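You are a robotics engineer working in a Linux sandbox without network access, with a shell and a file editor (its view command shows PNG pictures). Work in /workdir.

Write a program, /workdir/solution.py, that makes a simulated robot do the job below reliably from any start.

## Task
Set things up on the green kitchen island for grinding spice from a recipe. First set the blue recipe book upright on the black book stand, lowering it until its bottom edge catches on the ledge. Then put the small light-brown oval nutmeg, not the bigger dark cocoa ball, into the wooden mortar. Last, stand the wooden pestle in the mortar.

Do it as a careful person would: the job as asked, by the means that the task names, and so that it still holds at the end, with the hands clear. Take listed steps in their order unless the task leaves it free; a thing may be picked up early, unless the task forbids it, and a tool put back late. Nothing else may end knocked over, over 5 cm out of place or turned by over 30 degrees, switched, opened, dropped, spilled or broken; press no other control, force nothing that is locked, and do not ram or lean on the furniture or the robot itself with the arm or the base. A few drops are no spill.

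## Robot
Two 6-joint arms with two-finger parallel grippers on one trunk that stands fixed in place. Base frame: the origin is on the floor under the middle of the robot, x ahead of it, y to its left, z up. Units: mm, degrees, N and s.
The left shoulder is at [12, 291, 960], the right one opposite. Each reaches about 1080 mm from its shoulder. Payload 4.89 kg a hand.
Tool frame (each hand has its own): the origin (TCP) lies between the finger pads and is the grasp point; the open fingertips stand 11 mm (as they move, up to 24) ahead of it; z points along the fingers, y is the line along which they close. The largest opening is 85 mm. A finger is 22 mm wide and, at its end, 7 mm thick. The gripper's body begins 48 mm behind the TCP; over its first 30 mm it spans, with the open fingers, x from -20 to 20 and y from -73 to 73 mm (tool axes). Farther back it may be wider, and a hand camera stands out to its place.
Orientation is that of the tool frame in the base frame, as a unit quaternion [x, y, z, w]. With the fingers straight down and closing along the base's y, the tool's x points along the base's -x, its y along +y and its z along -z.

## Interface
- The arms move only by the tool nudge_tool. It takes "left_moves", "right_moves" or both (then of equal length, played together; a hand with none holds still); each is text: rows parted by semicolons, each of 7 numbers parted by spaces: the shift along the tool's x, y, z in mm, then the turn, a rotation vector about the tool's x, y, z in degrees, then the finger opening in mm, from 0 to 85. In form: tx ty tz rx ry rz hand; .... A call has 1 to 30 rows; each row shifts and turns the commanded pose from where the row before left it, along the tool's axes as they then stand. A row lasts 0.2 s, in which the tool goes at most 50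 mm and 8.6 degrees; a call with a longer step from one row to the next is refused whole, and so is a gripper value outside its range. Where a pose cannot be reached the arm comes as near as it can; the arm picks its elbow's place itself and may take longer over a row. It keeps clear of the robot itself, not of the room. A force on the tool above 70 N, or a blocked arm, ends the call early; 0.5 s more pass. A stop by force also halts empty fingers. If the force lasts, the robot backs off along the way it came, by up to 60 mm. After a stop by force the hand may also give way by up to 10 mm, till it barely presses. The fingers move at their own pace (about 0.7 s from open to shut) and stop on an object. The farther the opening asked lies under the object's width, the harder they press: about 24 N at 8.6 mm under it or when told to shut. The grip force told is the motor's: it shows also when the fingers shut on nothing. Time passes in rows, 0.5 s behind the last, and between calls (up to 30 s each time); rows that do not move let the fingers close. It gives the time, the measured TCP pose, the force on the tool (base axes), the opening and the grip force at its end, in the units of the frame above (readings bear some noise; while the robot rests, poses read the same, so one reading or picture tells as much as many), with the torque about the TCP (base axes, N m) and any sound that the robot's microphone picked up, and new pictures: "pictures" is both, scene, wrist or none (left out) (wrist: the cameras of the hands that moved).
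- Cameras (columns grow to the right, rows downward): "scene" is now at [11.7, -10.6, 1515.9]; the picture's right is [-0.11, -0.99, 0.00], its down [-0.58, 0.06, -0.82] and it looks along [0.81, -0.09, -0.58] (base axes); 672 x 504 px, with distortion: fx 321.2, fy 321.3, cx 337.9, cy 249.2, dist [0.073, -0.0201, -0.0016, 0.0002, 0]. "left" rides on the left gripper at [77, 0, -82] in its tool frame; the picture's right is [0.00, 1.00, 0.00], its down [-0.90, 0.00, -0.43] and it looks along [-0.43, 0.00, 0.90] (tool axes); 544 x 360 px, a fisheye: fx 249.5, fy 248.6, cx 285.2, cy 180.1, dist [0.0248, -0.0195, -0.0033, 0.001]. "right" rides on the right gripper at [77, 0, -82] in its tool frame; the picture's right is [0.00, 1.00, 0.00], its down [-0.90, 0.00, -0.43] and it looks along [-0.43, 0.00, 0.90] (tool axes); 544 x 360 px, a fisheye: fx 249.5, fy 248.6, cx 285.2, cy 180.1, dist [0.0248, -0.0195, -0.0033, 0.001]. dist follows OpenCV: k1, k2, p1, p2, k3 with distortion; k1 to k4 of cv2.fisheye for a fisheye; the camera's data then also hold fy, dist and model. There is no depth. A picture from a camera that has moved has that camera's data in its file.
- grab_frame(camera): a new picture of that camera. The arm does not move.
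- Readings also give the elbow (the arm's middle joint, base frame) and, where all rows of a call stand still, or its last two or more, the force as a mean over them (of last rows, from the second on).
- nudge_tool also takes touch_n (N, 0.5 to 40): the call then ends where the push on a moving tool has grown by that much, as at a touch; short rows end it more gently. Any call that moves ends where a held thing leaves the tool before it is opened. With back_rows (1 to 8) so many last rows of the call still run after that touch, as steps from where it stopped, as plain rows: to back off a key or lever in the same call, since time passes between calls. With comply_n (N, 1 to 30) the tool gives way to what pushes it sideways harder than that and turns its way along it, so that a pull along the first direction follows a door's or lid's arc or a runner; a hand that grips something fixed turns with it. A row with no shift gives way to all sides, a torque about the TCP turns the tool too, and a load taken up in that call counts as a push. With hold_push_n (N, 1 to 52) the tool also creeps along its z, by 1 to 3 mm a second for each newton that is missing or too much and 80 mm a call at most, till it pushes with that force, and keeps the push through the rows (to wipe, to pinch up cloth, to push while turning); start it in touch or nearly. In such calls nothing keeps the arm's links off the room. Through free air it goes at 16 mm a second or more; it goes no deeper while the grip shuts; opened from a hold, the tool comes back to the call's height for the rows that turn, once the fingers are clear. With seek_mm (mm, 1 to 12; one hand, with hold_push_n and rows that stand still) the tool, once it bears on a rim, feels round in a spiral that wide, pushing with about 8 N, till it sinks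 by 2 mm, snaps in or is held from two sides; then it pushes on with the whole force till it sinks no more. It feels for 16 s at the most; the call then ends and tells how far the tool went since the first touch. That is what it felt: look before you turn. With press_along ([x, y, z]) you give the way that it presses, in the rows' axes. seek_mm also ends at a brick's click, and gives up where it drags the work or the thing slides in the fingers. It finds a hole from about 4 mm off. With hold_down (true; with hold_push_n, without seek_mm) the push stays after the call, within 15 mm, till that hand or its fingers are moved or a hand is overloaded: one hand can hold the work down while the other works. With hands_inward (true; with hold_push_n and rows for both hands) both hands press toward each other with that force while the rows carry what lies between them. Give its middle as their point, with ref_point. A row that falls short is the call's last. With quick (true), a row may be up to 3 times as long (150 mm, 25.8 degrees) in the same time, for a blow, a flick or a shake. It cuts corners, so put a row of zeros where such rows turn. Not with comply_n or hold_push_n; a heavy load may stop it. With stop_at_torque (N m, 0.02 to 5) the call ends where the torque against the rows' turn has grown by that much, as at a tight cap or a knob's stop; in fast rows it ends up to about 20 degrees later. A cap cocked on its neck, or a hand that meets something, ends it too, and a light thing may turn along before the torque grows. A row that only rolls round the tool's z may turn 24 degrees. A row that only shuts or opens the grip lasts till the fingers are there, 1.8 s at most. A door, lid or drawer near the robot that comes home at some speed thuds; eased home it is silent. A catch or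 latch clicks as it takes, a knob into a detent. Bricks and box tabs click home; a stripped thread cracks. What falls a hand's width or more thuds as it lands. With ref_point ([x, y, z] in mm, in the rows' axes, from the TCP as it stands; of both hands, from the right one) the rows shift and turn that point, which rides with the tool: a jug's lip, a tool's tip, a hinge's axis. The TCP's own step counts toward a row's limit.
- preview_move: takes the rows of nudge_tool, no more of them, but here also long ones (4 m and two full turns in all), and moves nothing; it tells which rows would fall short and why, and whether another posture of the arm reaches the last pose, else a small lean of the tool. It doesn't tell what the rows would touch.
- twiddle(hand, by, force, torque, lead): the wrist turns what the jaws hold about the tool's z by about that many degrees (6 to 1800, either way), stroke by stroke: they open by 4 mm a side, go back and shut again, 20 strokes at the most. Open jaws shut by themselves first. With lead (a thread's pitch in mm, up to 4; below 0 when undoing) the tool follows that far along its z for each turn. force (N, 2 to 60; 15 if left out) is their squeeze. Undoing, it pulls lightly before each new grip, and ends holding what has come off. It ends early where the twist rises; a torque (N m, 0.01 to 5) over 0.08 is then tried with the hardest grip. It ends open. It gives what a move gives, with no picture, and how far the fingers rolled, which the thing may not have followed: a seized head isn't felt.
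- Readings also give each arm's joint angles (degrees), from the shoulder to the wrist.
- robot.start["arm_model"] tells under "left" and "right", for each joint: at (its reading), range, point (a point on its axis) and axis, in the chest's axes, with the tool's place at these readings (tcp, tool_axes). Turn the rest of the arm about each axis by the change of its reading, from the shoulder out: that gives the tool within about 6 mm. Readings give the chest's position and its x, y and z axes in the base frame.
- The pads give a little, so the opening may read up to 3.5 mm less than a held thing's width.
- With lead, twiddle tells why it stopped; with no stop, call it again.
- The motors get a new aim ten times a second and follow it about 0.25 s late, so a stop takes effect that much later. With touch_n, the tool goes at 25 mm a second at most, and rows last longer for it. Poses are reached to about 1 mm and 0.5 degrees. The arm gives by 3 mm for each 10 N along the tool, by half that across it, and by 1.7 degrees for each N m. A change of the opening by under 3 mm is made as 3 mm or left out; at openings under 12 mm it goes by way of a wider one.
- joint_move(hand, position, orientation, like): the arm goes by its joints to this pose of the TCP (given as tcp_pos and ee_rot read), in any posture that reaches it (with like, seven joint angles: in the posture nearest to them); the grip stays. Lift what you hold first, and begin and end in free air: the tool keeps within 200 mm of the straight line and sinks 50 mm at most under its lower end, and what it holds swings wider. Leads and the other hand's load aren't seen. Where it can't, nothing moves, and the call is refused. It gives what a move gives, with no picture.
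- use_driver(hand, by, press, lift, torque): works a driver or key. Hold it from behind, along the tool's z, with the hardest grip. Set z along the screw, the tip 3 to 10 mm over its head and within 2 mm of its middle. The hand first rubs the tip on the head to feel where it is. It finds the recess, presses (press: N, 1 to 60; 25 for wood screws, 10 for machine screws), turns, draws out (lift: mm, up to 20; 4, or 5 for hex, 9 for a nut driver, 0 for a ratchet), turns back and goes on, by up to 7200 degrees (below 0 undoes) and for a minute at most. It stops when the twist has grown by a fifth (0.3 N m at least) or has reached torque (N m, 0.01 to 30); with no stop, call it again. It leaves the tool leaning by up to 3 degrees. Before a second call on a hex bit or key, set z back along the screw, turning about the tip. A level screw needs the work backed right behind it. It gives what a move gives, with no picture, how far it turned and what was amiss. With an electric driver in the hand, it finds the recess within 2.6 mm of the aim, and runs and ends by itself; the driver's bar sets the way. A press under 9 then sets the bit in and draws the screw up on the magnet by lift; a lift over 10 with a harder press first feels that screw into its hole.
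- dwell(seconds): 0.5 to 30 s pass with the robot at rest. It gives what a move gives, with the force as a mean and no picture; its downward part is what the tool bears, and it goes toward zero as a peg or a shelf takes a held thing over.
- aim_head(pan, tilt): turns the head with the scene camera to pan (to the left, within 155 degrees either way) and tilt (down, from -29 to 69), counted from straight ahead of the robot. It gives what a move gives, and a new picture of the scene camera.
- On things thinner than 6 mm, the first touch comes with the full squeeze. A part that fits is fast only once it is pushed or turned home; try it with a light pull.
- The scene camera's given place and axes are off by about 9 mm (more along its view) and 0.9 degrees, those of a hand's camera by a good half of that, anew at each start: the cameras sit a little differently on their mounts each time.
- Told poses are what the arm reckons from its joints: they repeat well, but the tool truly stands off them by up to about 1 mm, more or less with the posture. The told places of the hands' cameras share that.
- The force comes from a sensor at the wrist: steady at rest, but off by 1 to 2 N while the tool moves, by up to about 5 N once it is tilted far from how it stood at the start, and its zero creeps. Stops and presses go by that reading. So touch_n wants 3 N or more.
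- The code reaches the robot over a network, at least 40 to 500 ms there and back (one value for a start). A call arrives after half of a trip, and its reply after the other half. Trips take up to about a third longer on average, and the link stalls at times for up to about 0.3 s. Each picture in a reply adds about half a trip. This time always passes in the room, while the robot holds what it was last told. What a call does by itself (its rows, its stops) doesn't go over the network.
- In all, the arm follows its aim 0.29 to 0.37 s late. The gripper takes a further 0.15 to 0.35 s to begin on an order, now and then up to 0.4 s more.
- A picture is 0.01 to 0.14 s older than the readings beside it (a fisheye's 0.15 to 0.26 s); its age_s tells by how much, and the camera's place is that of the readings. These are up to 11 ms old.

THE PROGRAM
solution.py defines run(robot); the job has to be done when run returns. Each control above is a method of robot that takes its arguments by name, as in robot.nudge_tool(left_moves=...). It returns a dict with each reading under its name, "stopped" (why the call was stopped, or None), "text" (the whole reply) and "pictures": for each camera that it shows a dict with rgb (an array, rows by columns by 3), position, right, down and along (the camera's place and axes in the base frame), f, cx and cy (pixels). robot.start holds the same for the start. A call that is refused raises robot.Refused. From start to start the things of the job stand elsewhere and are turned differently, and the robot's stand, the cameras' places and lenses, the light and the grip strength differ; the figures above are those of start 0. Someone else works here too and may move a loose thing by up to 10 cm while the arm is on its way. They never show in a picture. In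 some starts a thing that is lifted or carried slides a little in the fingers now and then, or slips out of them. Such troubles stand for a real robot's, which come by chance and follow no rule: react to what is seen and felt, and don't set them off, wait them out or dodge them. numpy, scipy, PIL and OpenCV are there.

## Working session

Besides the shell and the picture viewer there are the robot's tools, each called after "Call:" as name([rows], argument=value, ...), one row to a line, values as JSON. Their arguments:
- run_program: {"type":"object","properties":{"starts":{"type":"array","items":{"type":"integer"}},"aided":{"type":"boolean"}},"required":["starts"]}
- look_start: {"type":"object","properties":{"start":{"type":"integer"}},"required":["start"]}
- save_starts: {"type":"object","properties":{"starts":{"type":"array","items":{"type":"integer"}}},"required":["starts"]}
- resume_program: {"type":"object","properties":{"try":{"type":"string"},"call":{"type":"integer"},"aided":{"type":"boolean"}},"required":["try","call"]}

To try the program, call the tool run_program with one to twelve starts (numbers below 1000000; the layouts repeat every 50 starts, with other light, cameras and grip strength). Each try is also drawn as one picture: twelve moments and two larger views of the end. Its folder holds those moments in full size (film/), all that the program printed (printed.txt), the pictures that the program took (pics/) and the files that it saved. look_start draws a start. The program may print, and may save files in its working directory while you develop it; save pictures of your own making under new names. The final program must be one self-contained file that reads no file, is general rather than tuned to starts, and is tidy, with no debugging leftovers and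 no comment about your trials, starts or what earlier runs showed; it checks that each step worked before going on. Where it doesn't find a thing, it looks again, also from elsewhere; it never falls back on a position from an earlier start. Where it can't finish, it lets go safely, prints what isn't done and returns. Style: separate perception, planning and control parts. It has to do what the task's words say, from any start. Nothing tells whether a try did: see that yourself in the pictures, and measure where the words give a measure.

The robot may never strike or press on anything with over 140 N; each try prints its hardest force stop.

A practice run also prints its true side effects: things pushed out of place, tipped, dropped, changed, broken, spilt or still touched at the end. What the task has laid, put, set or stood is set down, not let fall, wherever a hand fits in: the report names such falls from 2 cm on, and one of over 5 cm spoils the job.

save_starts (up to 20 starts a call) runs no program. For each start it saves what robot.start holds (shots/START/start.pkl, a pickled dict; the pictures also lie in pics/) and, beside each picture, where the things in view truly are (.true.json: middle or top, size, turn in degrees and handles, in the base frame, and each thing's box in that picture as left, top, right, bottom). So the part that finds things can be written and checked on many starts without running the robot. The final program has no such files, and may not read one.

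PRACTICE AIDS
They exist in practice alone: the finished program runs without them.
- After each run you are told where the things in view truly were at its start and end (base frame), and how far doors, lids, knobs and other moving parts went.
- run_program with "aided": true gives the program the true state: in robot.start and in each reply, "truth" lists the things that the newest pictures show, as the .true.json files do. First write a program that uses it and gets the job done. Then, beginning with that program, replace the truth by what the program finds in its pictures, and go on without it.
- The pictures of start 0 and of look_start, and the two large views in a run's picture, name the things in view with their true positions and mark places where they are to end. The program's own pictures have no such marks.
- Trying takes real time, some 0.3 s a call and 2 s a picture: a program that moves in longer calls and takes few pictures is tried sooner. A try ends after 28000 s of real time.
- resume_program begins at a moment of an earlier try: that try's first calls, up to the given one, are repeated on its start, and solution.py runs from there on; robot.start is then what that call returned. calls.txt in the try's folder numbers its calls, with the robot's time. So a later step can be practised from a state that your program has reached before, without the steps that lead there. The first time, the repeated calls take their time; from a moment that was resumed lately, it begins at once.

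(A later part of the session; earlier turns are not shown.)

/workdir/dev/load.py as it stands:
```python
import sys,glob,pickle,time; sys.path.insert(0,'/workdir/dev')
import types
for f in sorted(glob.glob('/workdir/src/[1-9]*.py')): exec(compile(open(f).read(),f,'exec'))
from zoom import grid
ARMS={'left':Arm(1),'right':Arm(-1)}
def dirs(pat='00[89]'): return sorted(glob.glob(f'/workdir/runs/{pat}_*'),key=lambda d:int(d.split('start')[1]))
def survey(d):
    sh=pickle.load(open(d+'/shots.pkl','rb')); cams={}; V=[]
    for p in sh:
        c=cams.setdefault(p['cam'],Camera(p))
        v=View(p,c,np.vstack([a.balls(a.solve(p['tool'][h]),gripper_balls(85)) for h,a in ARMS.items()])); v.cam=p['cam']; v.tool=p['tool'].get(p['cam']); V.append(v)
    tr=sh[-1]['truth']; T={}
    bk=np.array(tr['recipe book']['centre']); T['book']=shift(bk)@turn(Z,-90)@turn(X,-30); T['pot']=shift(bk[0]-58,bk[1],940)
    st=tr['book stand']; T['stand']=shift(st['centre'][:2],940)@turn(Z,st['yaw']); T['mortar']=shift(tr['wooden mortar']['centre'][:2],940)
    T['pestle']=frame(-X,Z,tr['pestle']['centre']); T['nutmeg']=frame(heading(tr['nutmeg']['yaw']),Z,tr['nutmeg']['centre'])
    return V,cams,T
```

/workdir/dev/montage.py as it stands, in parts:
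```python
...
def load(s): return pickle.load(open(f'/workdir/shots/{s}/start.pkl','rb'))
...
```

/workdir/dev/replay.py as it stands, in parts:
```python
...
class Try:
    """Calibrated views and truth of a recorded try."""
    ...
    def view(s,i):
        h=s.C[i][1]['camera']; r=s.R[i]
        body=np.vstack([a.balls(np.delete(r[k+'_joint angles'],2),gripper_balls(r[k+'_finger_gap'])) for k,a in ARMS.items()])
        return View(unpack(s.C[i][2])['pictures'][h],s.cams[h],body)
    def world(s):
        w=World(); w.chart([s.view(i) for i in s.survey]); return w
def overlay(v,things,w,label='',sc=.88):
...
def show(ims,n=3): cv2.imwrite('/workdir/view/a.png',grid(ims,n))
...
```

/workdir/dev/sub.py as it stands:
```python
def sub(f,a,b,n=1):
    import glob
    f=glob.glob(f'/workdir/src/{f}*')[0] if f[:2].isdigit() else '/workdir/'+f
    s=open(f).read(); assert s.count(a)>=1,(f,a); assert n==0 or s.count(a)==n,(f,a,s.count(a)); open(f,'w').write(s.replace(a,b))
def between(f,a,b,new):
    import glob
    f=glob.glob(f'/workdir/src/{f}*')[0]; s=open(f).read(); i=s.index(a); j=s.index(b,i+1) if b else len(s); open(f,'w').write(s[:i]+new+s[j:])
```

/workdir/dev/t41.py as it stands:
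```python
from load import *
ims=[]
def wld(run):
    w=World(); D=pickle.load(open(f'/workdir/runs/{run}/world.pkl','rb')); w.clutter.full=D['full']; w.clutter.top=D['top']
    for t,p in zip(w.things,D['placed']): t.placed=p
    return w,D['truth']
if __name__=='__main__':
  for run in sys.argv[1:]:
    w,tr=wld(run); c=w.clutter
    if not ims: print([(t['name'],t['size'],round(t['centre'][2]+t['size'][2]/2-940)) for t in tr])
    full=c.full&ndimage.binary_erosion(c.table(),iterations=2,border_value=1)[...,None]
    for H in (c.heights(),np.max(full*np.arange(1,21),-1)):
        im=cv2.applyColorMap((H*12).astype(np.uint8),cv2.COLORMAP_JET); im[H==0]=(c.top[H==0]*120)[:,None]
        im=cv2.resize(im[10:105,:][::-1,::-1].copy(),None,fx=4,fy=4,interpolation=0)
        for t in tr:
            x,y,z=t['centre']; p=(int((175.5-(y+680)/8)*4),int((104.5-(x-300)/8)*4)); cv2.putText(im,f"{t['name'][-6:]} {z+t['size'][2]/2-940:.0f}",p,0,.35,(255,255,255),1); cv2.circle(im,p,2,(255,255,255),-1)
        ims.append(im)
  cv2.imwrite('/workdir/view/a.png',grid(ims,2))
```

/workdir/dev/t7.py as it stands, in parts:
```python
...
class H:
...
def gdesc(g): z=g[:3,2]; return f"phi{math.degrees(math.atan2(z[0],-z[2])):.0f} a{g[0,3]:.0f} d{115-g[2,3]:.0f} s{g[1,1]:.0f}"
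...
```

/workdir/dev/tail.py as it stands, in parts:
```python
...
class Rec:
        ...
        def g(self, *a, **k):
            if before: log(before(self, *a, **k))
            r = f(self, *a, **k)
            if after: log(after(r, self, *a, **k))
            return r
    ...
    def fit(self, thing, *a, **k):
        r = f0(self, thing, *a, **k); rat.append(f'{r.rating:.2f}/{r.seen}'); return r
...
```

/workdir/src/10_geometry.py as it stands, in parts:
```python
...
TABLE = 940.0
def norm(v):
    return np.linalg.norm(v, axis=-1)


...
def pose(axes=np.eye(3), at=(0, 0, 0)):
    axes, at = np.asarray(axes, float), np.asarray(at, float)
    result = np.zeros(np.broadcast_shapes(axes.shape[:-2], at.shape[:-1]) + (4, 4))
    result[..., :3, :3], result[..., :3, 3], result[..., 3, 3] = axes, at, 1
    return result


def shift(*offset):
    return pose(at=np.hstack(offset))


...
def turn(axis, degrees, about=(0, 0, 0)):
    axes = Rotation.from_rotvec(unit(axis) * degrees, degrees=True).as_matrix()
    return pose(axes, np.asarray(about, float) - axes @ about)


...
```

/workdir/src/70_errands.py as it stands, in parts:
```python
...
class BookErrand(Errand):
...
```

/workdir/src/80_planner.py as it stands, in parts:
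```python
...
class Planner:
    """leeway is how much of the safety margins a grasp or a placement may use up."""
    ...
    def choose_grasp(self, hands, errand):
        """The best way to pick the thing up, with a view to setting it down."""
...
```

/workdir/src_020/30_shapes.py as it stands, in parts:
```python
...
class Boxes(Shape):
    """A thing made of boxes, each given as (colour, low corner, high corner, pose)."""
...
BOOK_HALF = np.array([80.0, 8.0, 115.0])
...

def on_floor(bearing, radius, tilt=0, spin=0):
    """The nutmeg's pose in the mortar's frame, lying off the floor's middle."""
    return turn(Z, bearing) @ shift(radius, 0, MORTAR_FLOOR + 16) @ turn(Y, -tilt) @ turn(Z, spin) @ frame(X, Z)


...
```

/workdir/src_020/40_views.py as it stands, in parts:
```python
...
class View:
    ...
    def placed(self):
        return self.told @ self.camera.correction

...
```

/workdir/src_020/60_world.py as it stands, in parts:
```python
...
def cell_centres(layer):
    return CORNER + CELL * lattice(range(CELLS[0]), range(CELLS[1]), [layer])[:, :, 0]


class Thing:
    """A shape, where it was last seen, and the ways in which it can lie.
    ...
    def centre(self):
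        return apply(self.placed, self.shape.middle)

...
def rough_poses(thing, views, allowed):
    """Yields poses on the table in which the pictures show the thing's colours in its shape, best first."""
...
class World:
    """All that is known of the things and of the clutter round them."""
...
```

View /workdir/view/a.png

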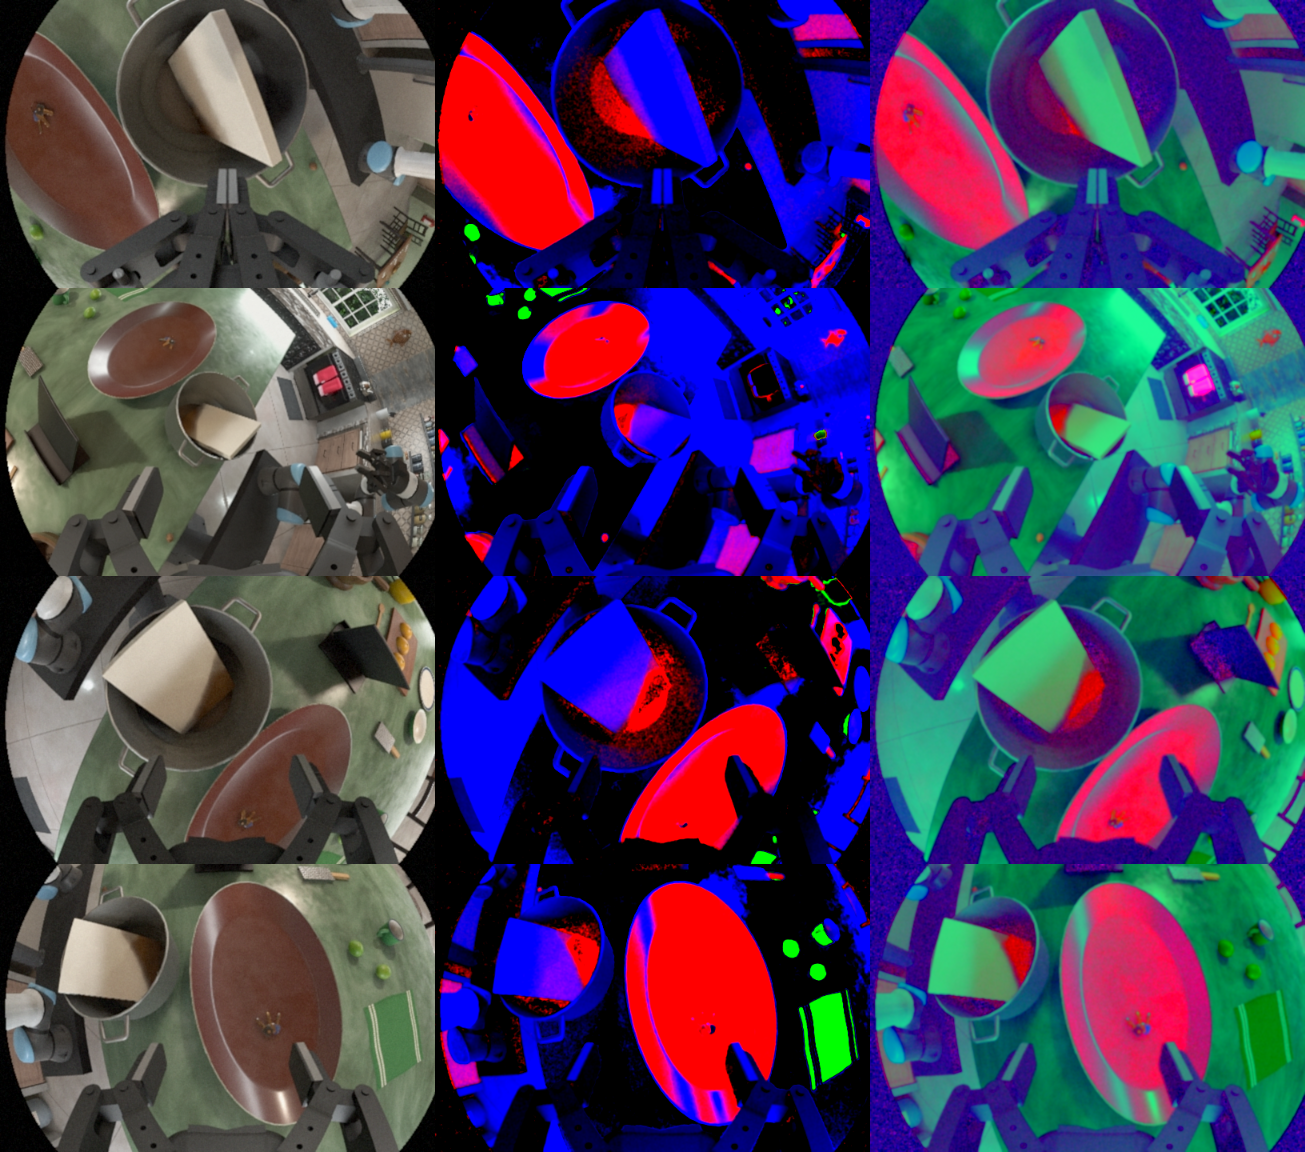

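```bash
cd /workdir/dev; cat > t48.py <<'E'
from replay import *
T=Try('020_start81'); D=pickle.load(open('/workdir/runs/018_start31/world.pkl','rb')); w=World(); w.clutter.full=D['full']; w.clutter.top=D['top']
for t,p in zip(w.things,D['placed']): t.placed=p; t.charted=True
SLAB=Boxes(('pale',-BOOK_HALF,BOOK_HALF,pose()))
def grounded(p): return shift(0,0,TABLE+4+abs(p[2,:3])@BOOK_HALF)@p
slab=Thing('slab',SLAB,[grounded(turn(Z,yaw)@turn(X,-lean)@turn(Y,roll)) for yaw in range(0,360,15) for lean in (10,25,40,55) for roll in range(0,180,20)],(30,30,30,20,20,20))
ims=[]
for I in ([37,38],[42,43],[42,43,45,48],[i for i in T.shots if 50<i<82][-12:]):
    V=[T.view(i) for i in I]
    for v in V: C=v.colours; C['pale']=np.max([C['blue'],C['band'],C['paper']**2],axis=0)
    t=time.time(); slab.placed=w.pot.placed; book=w.book.placed; w.book.placed=None
    allowed=norm((cell_centres(1)-w.pot.centre)[...,:2])<90
    G=list(itertools.islice(rough_poses(slab,V,allowed),16)); t1=time.time()-t
    for k in (8,16):
        s=w.fit(slab,G[:k],V,slab.spread); print(I,k,f'{s.rating:.2f}/{s.seen}',s.placed[:3,3].round(),s.placed[:3,1].round(2),s.placed[:3,2].round(2),f'{t1:.0f} {time.time()-t:.0f}')
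    slab.placed=s.placed; ims.append(overlay(V[0],[slab],w))
    print([f'{w.fit(w.book,[s.placed@f],V,slab.spread).rating:.2f}' for f in (pose(),turn(Y,180),turn(X,180),turn(Z,180))])
show(ims,2)
E
python t48.py
```

```text
[37, 38] 8 0.51/123 [ 522. -212. 1088.] [ 0.9  -0.29 -0.32] [ 0.05 -0.67  0.74] 4 4
[37, 38] 16 0.54/92 [ 493. -268. 1070.] [ 0.91 -0.24 -0.33] [-0.39 -0.76 -0.52] 4 4
['0.50', '0.50', '0.48', '0.52']
[42, 43] 8 0.60/156 [ 509. -279. 1035.] [-0.73  0.13 -0.67] [-0.65  0.15  0.74] 5 5
[42, 43] 16 0.60/156 [ 509. -279. 1035.] [-0.73  0.13 -0.67] [-0.65  0.15  0.74] 5 6
['0.22', '0.23', '0.60', '0.60']
[42, 43, 45, 48] 8 0.42/234 [ 478. -313. 1062.] [-0.72  0.17 -0.67] [0.22 0.98 0.  ] 6 6
[42, 43, 45, 48] 16 0.42/234 [ 478. -313. 1062.] [-0.72  0.17 -0.67] [0.22 0.98 0.  ] 6 7
['0.21', '0.21', '0.38', '0.36']
[55, 58, 60, 62, 64, 66, 70, 72, 74, 76, 78, 80] 8 0.40/332 [ 487. -246. 1054.] [-0.65 -0.11 -0.75] [ 0.03  0.98 -0.17] 7 8
[55, 58, 60, 62, 64, 66, 70, 72, 74, 76, 78, 80] 16 0.60/405 [ 509. -286. 1035.] [-0.72  0.16 -0.67] [-0.65  0.15  0.74] 7 9
['0.21', '0.22', '0.61', '0.61']
```

View /workdir/view/a.png

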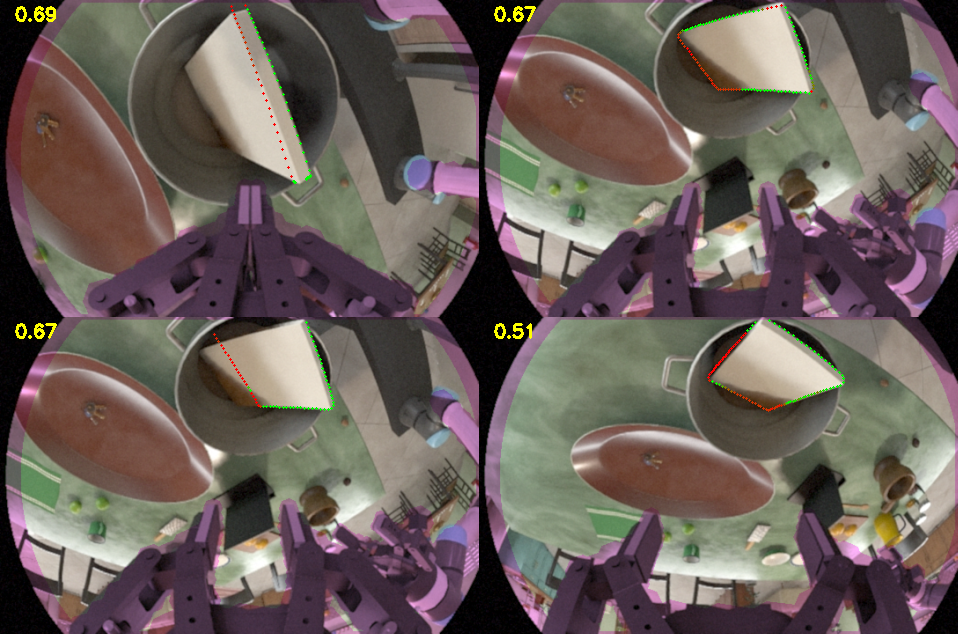

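```bash
cd /workdir/dev; python - <<'E'
from sub import *
sub('30','''def on_floor(''','''def in_pot(bearing, lean):
    """The book's pose in the pot's frame, leaning on the rim; with a lean below zero its cover faces down."""
    slope = math.radians(abs(lean))
    offset = 91 - 156 * math.tan(slope) - BOOK_HALF[1] / math.cos(slope)
    return (turn(Z, bearing) @ shift(0, offset, 4) @ turn(X, -abs(lean)) @ shift(0, 0, BOOK_HALF[2] + 8 * math.tan(slope))
            @ turn(Z, 180 * (lean < 0)))


def on_floor(''')
E
cat > t49.py <<'E'
from t41 import *
from t7 import H,gdesc
for l in (30,36,42,44): print(l,in_pot(-90,l)[:3,3].round())
for run in sys.argv[1:]:
  w,tr=wld(run); print(run,w.pot.centre.round())
  for b in range(0,360,45):
    w.book.placed=w.pot.placed@in_pot(b,42*(1 if b>180 else -1)); P=Planner(w); e=BookErrand(w); hs=[H('left'),H('right')]; out='none'
    for P.leeway in (0,3,6,9,12):
        try: g=P.choose_grasp(hs,e); out=f'lw{P.leeway} {g.hand.name} {g.cost:.0f} {gdesc(g.grasp)} so{g.standoff}'; break
        except NoWay: pass
    print(b,out,flush=True)
E
time python t49.py 018_start31
```

```text
30 [ 52.   0. 108.]
36 [ 39.   0. 102.]
42 [22.  0. 95.]
44 [14.  0. 92.]
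018_start31 [ 530. -291. 1020.]
0 lw0 left 110 phi0 a-24 d13 s-1 so90.0
45 lw0 right 111 phi0 a-24 d13 s1 so90.0
90 lw0 right 110 phi0 a-24 d13 s-1 so90.0
135 lw3 right 89 phi-15 a24 d13 s1 so90.0
180 lw0 right 108 phi0 a-24 d13 s1 so90.0
225 lw0 right 109 phi0 a-24 d13 s-1 so90.0
270 lw0 right 157 phi0 a24 d13 s-1 so60.0
315 lw0 right 114 phi0 a-24 d13 s-1 so80.0
real	0m19.507s
user	0m21.764s
sys	0m0.295s
```

```bash
cd /workdir; wc -l src/*.py; cat src/00_head.py src/10_geometry.py src/20_robot.py
```

```text
    8 src/00_head.py
  136 src/10_geometry.py
  110 src/20_robot.py
  167 src/30_shapes.py
  115 src/40_views.py
  168 src/50_fit.py
  253 src/60_world.py
  143 src/70_errands.py
  324 src/80_planner.py
  393 src/90_control.py
 1817 total
"""Sets the kitchen island up for grinding spice.

The recipe book goes on its stand, then the nutmeg into the mortar, and last the pestle is stood in the mortar.

Perception fits models of the things to the edges in the hand cameras' pictures, and carves the free room out
of the same pictures. Planning chooses grasps, placements, viewpoints and routes in that room. Control carries
them out, looks again before each grasp and each release, and checks each step before it begins the next.
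"""
import contextlib
import itertools
import math
from dataclasses import dataclass
from functools import cache, cached_property

import cv2
import numpy as np
from scipy import ndimage
from scipy.spatial import ConvexHull
from scipy.spatial.distance import cdist
from scipy.spatial.transform import Rotation


class Trouble(Exception):
    """A step did not work out."""


class NoWay(Trouble):
    """No grasp, placement or route was found."""


class WrongGrasp(NoWay):
    """The held thing cannot be set down the way it is held."""


class Blocked(Trouble):
    """The arm met something that was not in its plan."""


# =============================================================================
# Geometry (mm and degrees; a pose is a 4 x 4 matrix, or a stack of them)
# =============================================================================

X, Y, Z = np.eye(3)
TABLE = 940.0


def norm(v):
    return np.linalg.norm(v, axis=-1)


def unit(v):
    v = np.asarray(v, float)
    return v / np.maximum(norm(v), 1e-9)[..., None]


def dot(a, b):
    return np.sum(a * b, axis=-1)


def angle(a, b):
    return np.degrees(np.arccos(np.clip(dot(unit(a), unit(b)), -1, 1)))


def heading(degrees):
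    return np.array([math.cos(math.radians(degrees)), math.sin(math.radians(degrees)), 0.0])


def pose(axes=np.eye(3), at=(0, 0, 0)):
    axes, at = np.asarray(axes, float), np.asarray(at, float)
    result = np.zeros(np.broadcast_shapes(axes.shape[:-2], at.shape[:-1]) + (4, 4))
    result[..., :3, :3], result[..., :3, 3], result[..., 3, 3] = axes, at, 1
    return result


def shift(*offset):
    return pose(at=np.hstack(offset))


def backed(distance):
    """The shift by which a tool draws back along its fingers."""
    return pose(at=np.multiply.outer(distance, -Z))


def turn(axis, degrees, about=(0, 0, 0)):
    axes = Rotation.from_rotvec(unit(axis) * degrees, degrees=True).as_matrix()
    return pose(axes, np.asarray(about, float) - axes @ about)


def frame(z, x, at=(0, 0, 0)):
    """The pose with this z axis whose x axis lies nearest to the given one."""
    z = unit(z)
    x = unit(x - dot(x, z)[..., None] * z)
    return pose(np.stack(np.broadcast_arrays(x, np.cross(z, x), z), axis=-1), at)


def inverse(placed):
    return np.linalg.inv(placed)


def apply(placed, points):
    """Points of a frame, in the frame's parent."""
    points = np.asarray(points, float)
    origin = placed[..., :3, 3] if points.ndim == 1 else placed[..., None, :3, 3]
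    return points @ np.swapaxes(placed[..., :3, :3], -1, -2) + origin


def twist(six):
    """The pose for a shift and a rotation vector."""
    return pose(Rotation.from_rotvec(six[3:], degrees=True).as_matrix(), six[:3])


def difference(a, b):
    """The shift and rotation vector that lead from pose a to pose b, in a's axes."""
    step = inverse(a) @ b
    return np.r_[step[:3, 3], Rotation.from_matrix(step[:3, :3]).as_rotvec(degrees=True)]


def close(a, b):
    six = difference(a, b)
    return norm(six[:3]) < 8 and norm(six[3:]) < 4


def line(a, b, step):
    """Poses on the straight way from a (left out) to b, at most step mm apart."""
    six = difference(a, b)
    count = max(1, math.ceil(max(norm(six[:3]), 6 * norm(six[3:])) / step))
    return np.array([a @ twist(six * i / count) for i in range(1, count + 1)])


def lattice(*axes):
    return np.stack(np.meshgrid(*axes, indexing='ij'), axis=-1).astype(float)


def balls(centres, radius):
    """Rows of x, y, z and radius."""
    centres = np.asarray(centres, float).reshape(-1, 3)
    return np.c_[centres, np.broadcast_to(radius, len(centres))]


def carried(placed, spheres):
    centres = apply(placed, spheres[:, :3])
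    return np.concatenate([centres, np.broadcast_to(spheres[:, 3:], centres[..., :1].shape)], -1)


# =============================================================================
# Model of the robot
# =============================================================================

CAMERA = frame([-0.4322, 0, 0.9018], Y, [77, 0, -82])
OPEN = 85.0
PALM = np.vstack([balls([(0, y, -68) for y in (-17, 0, 17)], 21), balls([(0, 0, z) for z in (-100, -125, -150)], 39),
                  balls([(82, 0, -102), (50, 0, -112)], 25), balls([(-44, 0, z) for z in (-88, -100, -112)], 15)])
FOOTPRINT = np.vstack([PALM, balls([(0, 0, z) for z in (14, -4, -22, -42)], (14, 14, 17, 20))])
MAST = balls([(-30, 0, z) for z in range(900, 1600, 70)], 90)


def fingertip(gap):
    """How far the fingertips stand ahead of the TCP at this opening."""
    return math.sqrt(57.5 ** 2 - (gap / 2 - 5.5) ** 2) - 33


def gripper_balls(gap):
    """Fingers, palm and camera in the tool frame."""
    half, tip = gap / 2, fingertip(gap)
    swing = math.atan2(37, 44) - math.asin((half - 5.5) / 57.5)
    inner, outer = np.array([half + 7.7, tip - 44.5]), np.array([half + 25.7, tip - 51])
    knuckle = np.array([30.6, -83.5]) + turn(Z, math.degrees(swing))[:2, :2] @ [31.5, -4.1]

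    def link(a, b, count, across, radius):
        return balls([(x, *p) for p in np.linspace(a, b, count) for x in across], radius)

    finger = np.vstack([
        link((half + 3.5, tip - 3.5), (half + 3.5, tip - 34), 5, (-7.5, 0, 7.5), 3.8),
        link((half + 6, tip - 30), inner, 2, (-6, 6), 6),
        link(inner, outer, 3, (-7, 7), 7),
        link(outer, knuckle, 5, (-5, 5), 7.5),
        link(inner, (13.2, -77.5), 5, (-12, 12), 7.5),
        link(knuckle, (30.6, -83.5), 3, (-5, 5), 9)])
    return np.vstack([PALM, finger, finger * [1, -1, 1, 1]])


class Arm:
    """Kinematics of one arm; a posture holds the angles of its six moving joints.

    The links are covered by OWN balls, of which the hand can meet the first UPPER.
    LEVERS tell about how many mm a degree of each joint sweeps.
    """

    LOW = np.array([-165, -90, 7, -60, 14, -172])
    HIGH = np.array([165, 105, 158, 265, 166, 172])
    LINKS = ((1, 2, 8, 55), (2, 3, 3, 64), (3, 4, 10, 44), (4, 5, 4, 46), (5, 6, 3, 46), (6, 7, 3, 42))
    UPPER, OWN = 25, 34
    LEVERS = np.array([12, 12, 9, 5, 5, 3])

    def __init__(self, side):
        self.side = side
        self.base = np.array([60.0, 420.0 * side, 960.0])

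    def _chain(self, postures):
        pan, lift, elbow, pitch, yaw, roll = np.moveaxis(np.radians(postures), -1, 0)[..., None]
        ahead = X * np.cos(pan) - Y * self.side * np.sin(pan)
        inward = -self.side * np.cross(Z, ahead)
        slope = lift + elbow - pitch
        out = ahead * np.cos(slope) - Z * np.sin(slope)
        z = inward * np.cos(yaw) - (ahead * np.sin(slope) + Z * np.cos(slope)) * np.sin(yaw)
        x = -out * np.cos(roll) + self.side * np.cross(z, out) * np.sin(roll)
        steps = [self.base + 0 * z, 138 * inward, 425 * (ahead * np.sin(lift) + Z * np.cos(lift)),
                 -131 * inward, 392 * (ahead * np.sin(lift + elbow) + Z * np.cos(lift + elbow)),
                 127 * inward, 100 * out, 70 * z, 172 * z]
        joints = np.cumsum(steps, axis=0)
        return joints, frame(z, x, joints[-1])

    def travel(self, a, b):
        return norm((a - b) * self.LEVERS)

    def tool(self, postures):
        return self._chain(postures)[1]

    def balls(self, postures, hand):
        """The links, followed by the balls that ride on the tool."""
        joints, tool = self._chain(postures)
        centres = [np.linspace(joints[a], joints[b], count, axis=-2) for a, b, count, _ in self.LINKS]
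        centres += [(joints[b] + 20 * unit(joints[b] - joints[a]))[..., None, :] for a, b in ((5, 4), (4, 5), (7, 6))]
        radii = np.concatenate([[radius] * count for _, _, count, radius in self.LINKS] + [[46] * 3])
        centres = np.concatenate(centres, axis=-2)
        links = np.concatenate([centres, np.broadcast_to(radii[:, None], centres[..., :1].shape)], -1)
        return np.concatenate([links, carried(tool, hand)], axis=-2)

    def solve(self, tools):
        """Postures for tool poses; NaN where a pose is out of reach."""
        x, z = tools[..., :3, 0], tools[..., :3, 2]
        wrist = tools[..., :3, 3] - 242 * z - self.base
        with np.errstate(invalid='ignore'):
            bearing = np.arctan2(wrist[..., 1], wrist[..., 0]) + self.side * np.arcsin(134 / norm(wrist[..., :2]))
            ahead = X * np.cos(bearing)[..., None] + Y * np.sin(bearing)[..., None]
            yaw = np.arccos(np.clip(-self.side * dot(z, np.cross(Z, ahead)), -1, 1))
            slope = np.arctan2(-dot(z, ahead), -z[..., 2])
            out = ahead * np.cos(slope)[..., None] - Z * np.sin(slope)[..., None]
            far, high = dot(wrist - 100 * out, ahead), (wrist - 100 * out)[..., 2]
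            elbow = np.arccos((far ** 2 + high ** 2 - 425 ** 2 - 392 ** 2) / (2 * 425 * 392))
            lift = np.arctan2(far, high) - np.arctan2(392 * np.sin(elbow), 425 + 392 * np.cos(elbow))
            roll = np.arctan2(self.side * dot(z, np.cross(out, x)), -dot(out, x))
            pitch = (lift + elbow - slope + 1.3) % (2 * math.pi) - 1.3
        postures = np.degrees(np.stack([-self.side * bearing, lift, elbow, pitch, yaw, roll], axis=-1))
        inside = np.all((postures >= self.LOW) & (postures <= self.HIGH), axis=-1)
        return np.where(inside[..., None], postures, np.nan)


def looking(eye, target, up):
    """The tool pose whose camera looks from eye at target, with this side up in the picture."""
    along = unit(np.asarray(target, float) - eye)
    return frame(along, np.cross(along, up), eye) @ inverse(CAMERA)
```

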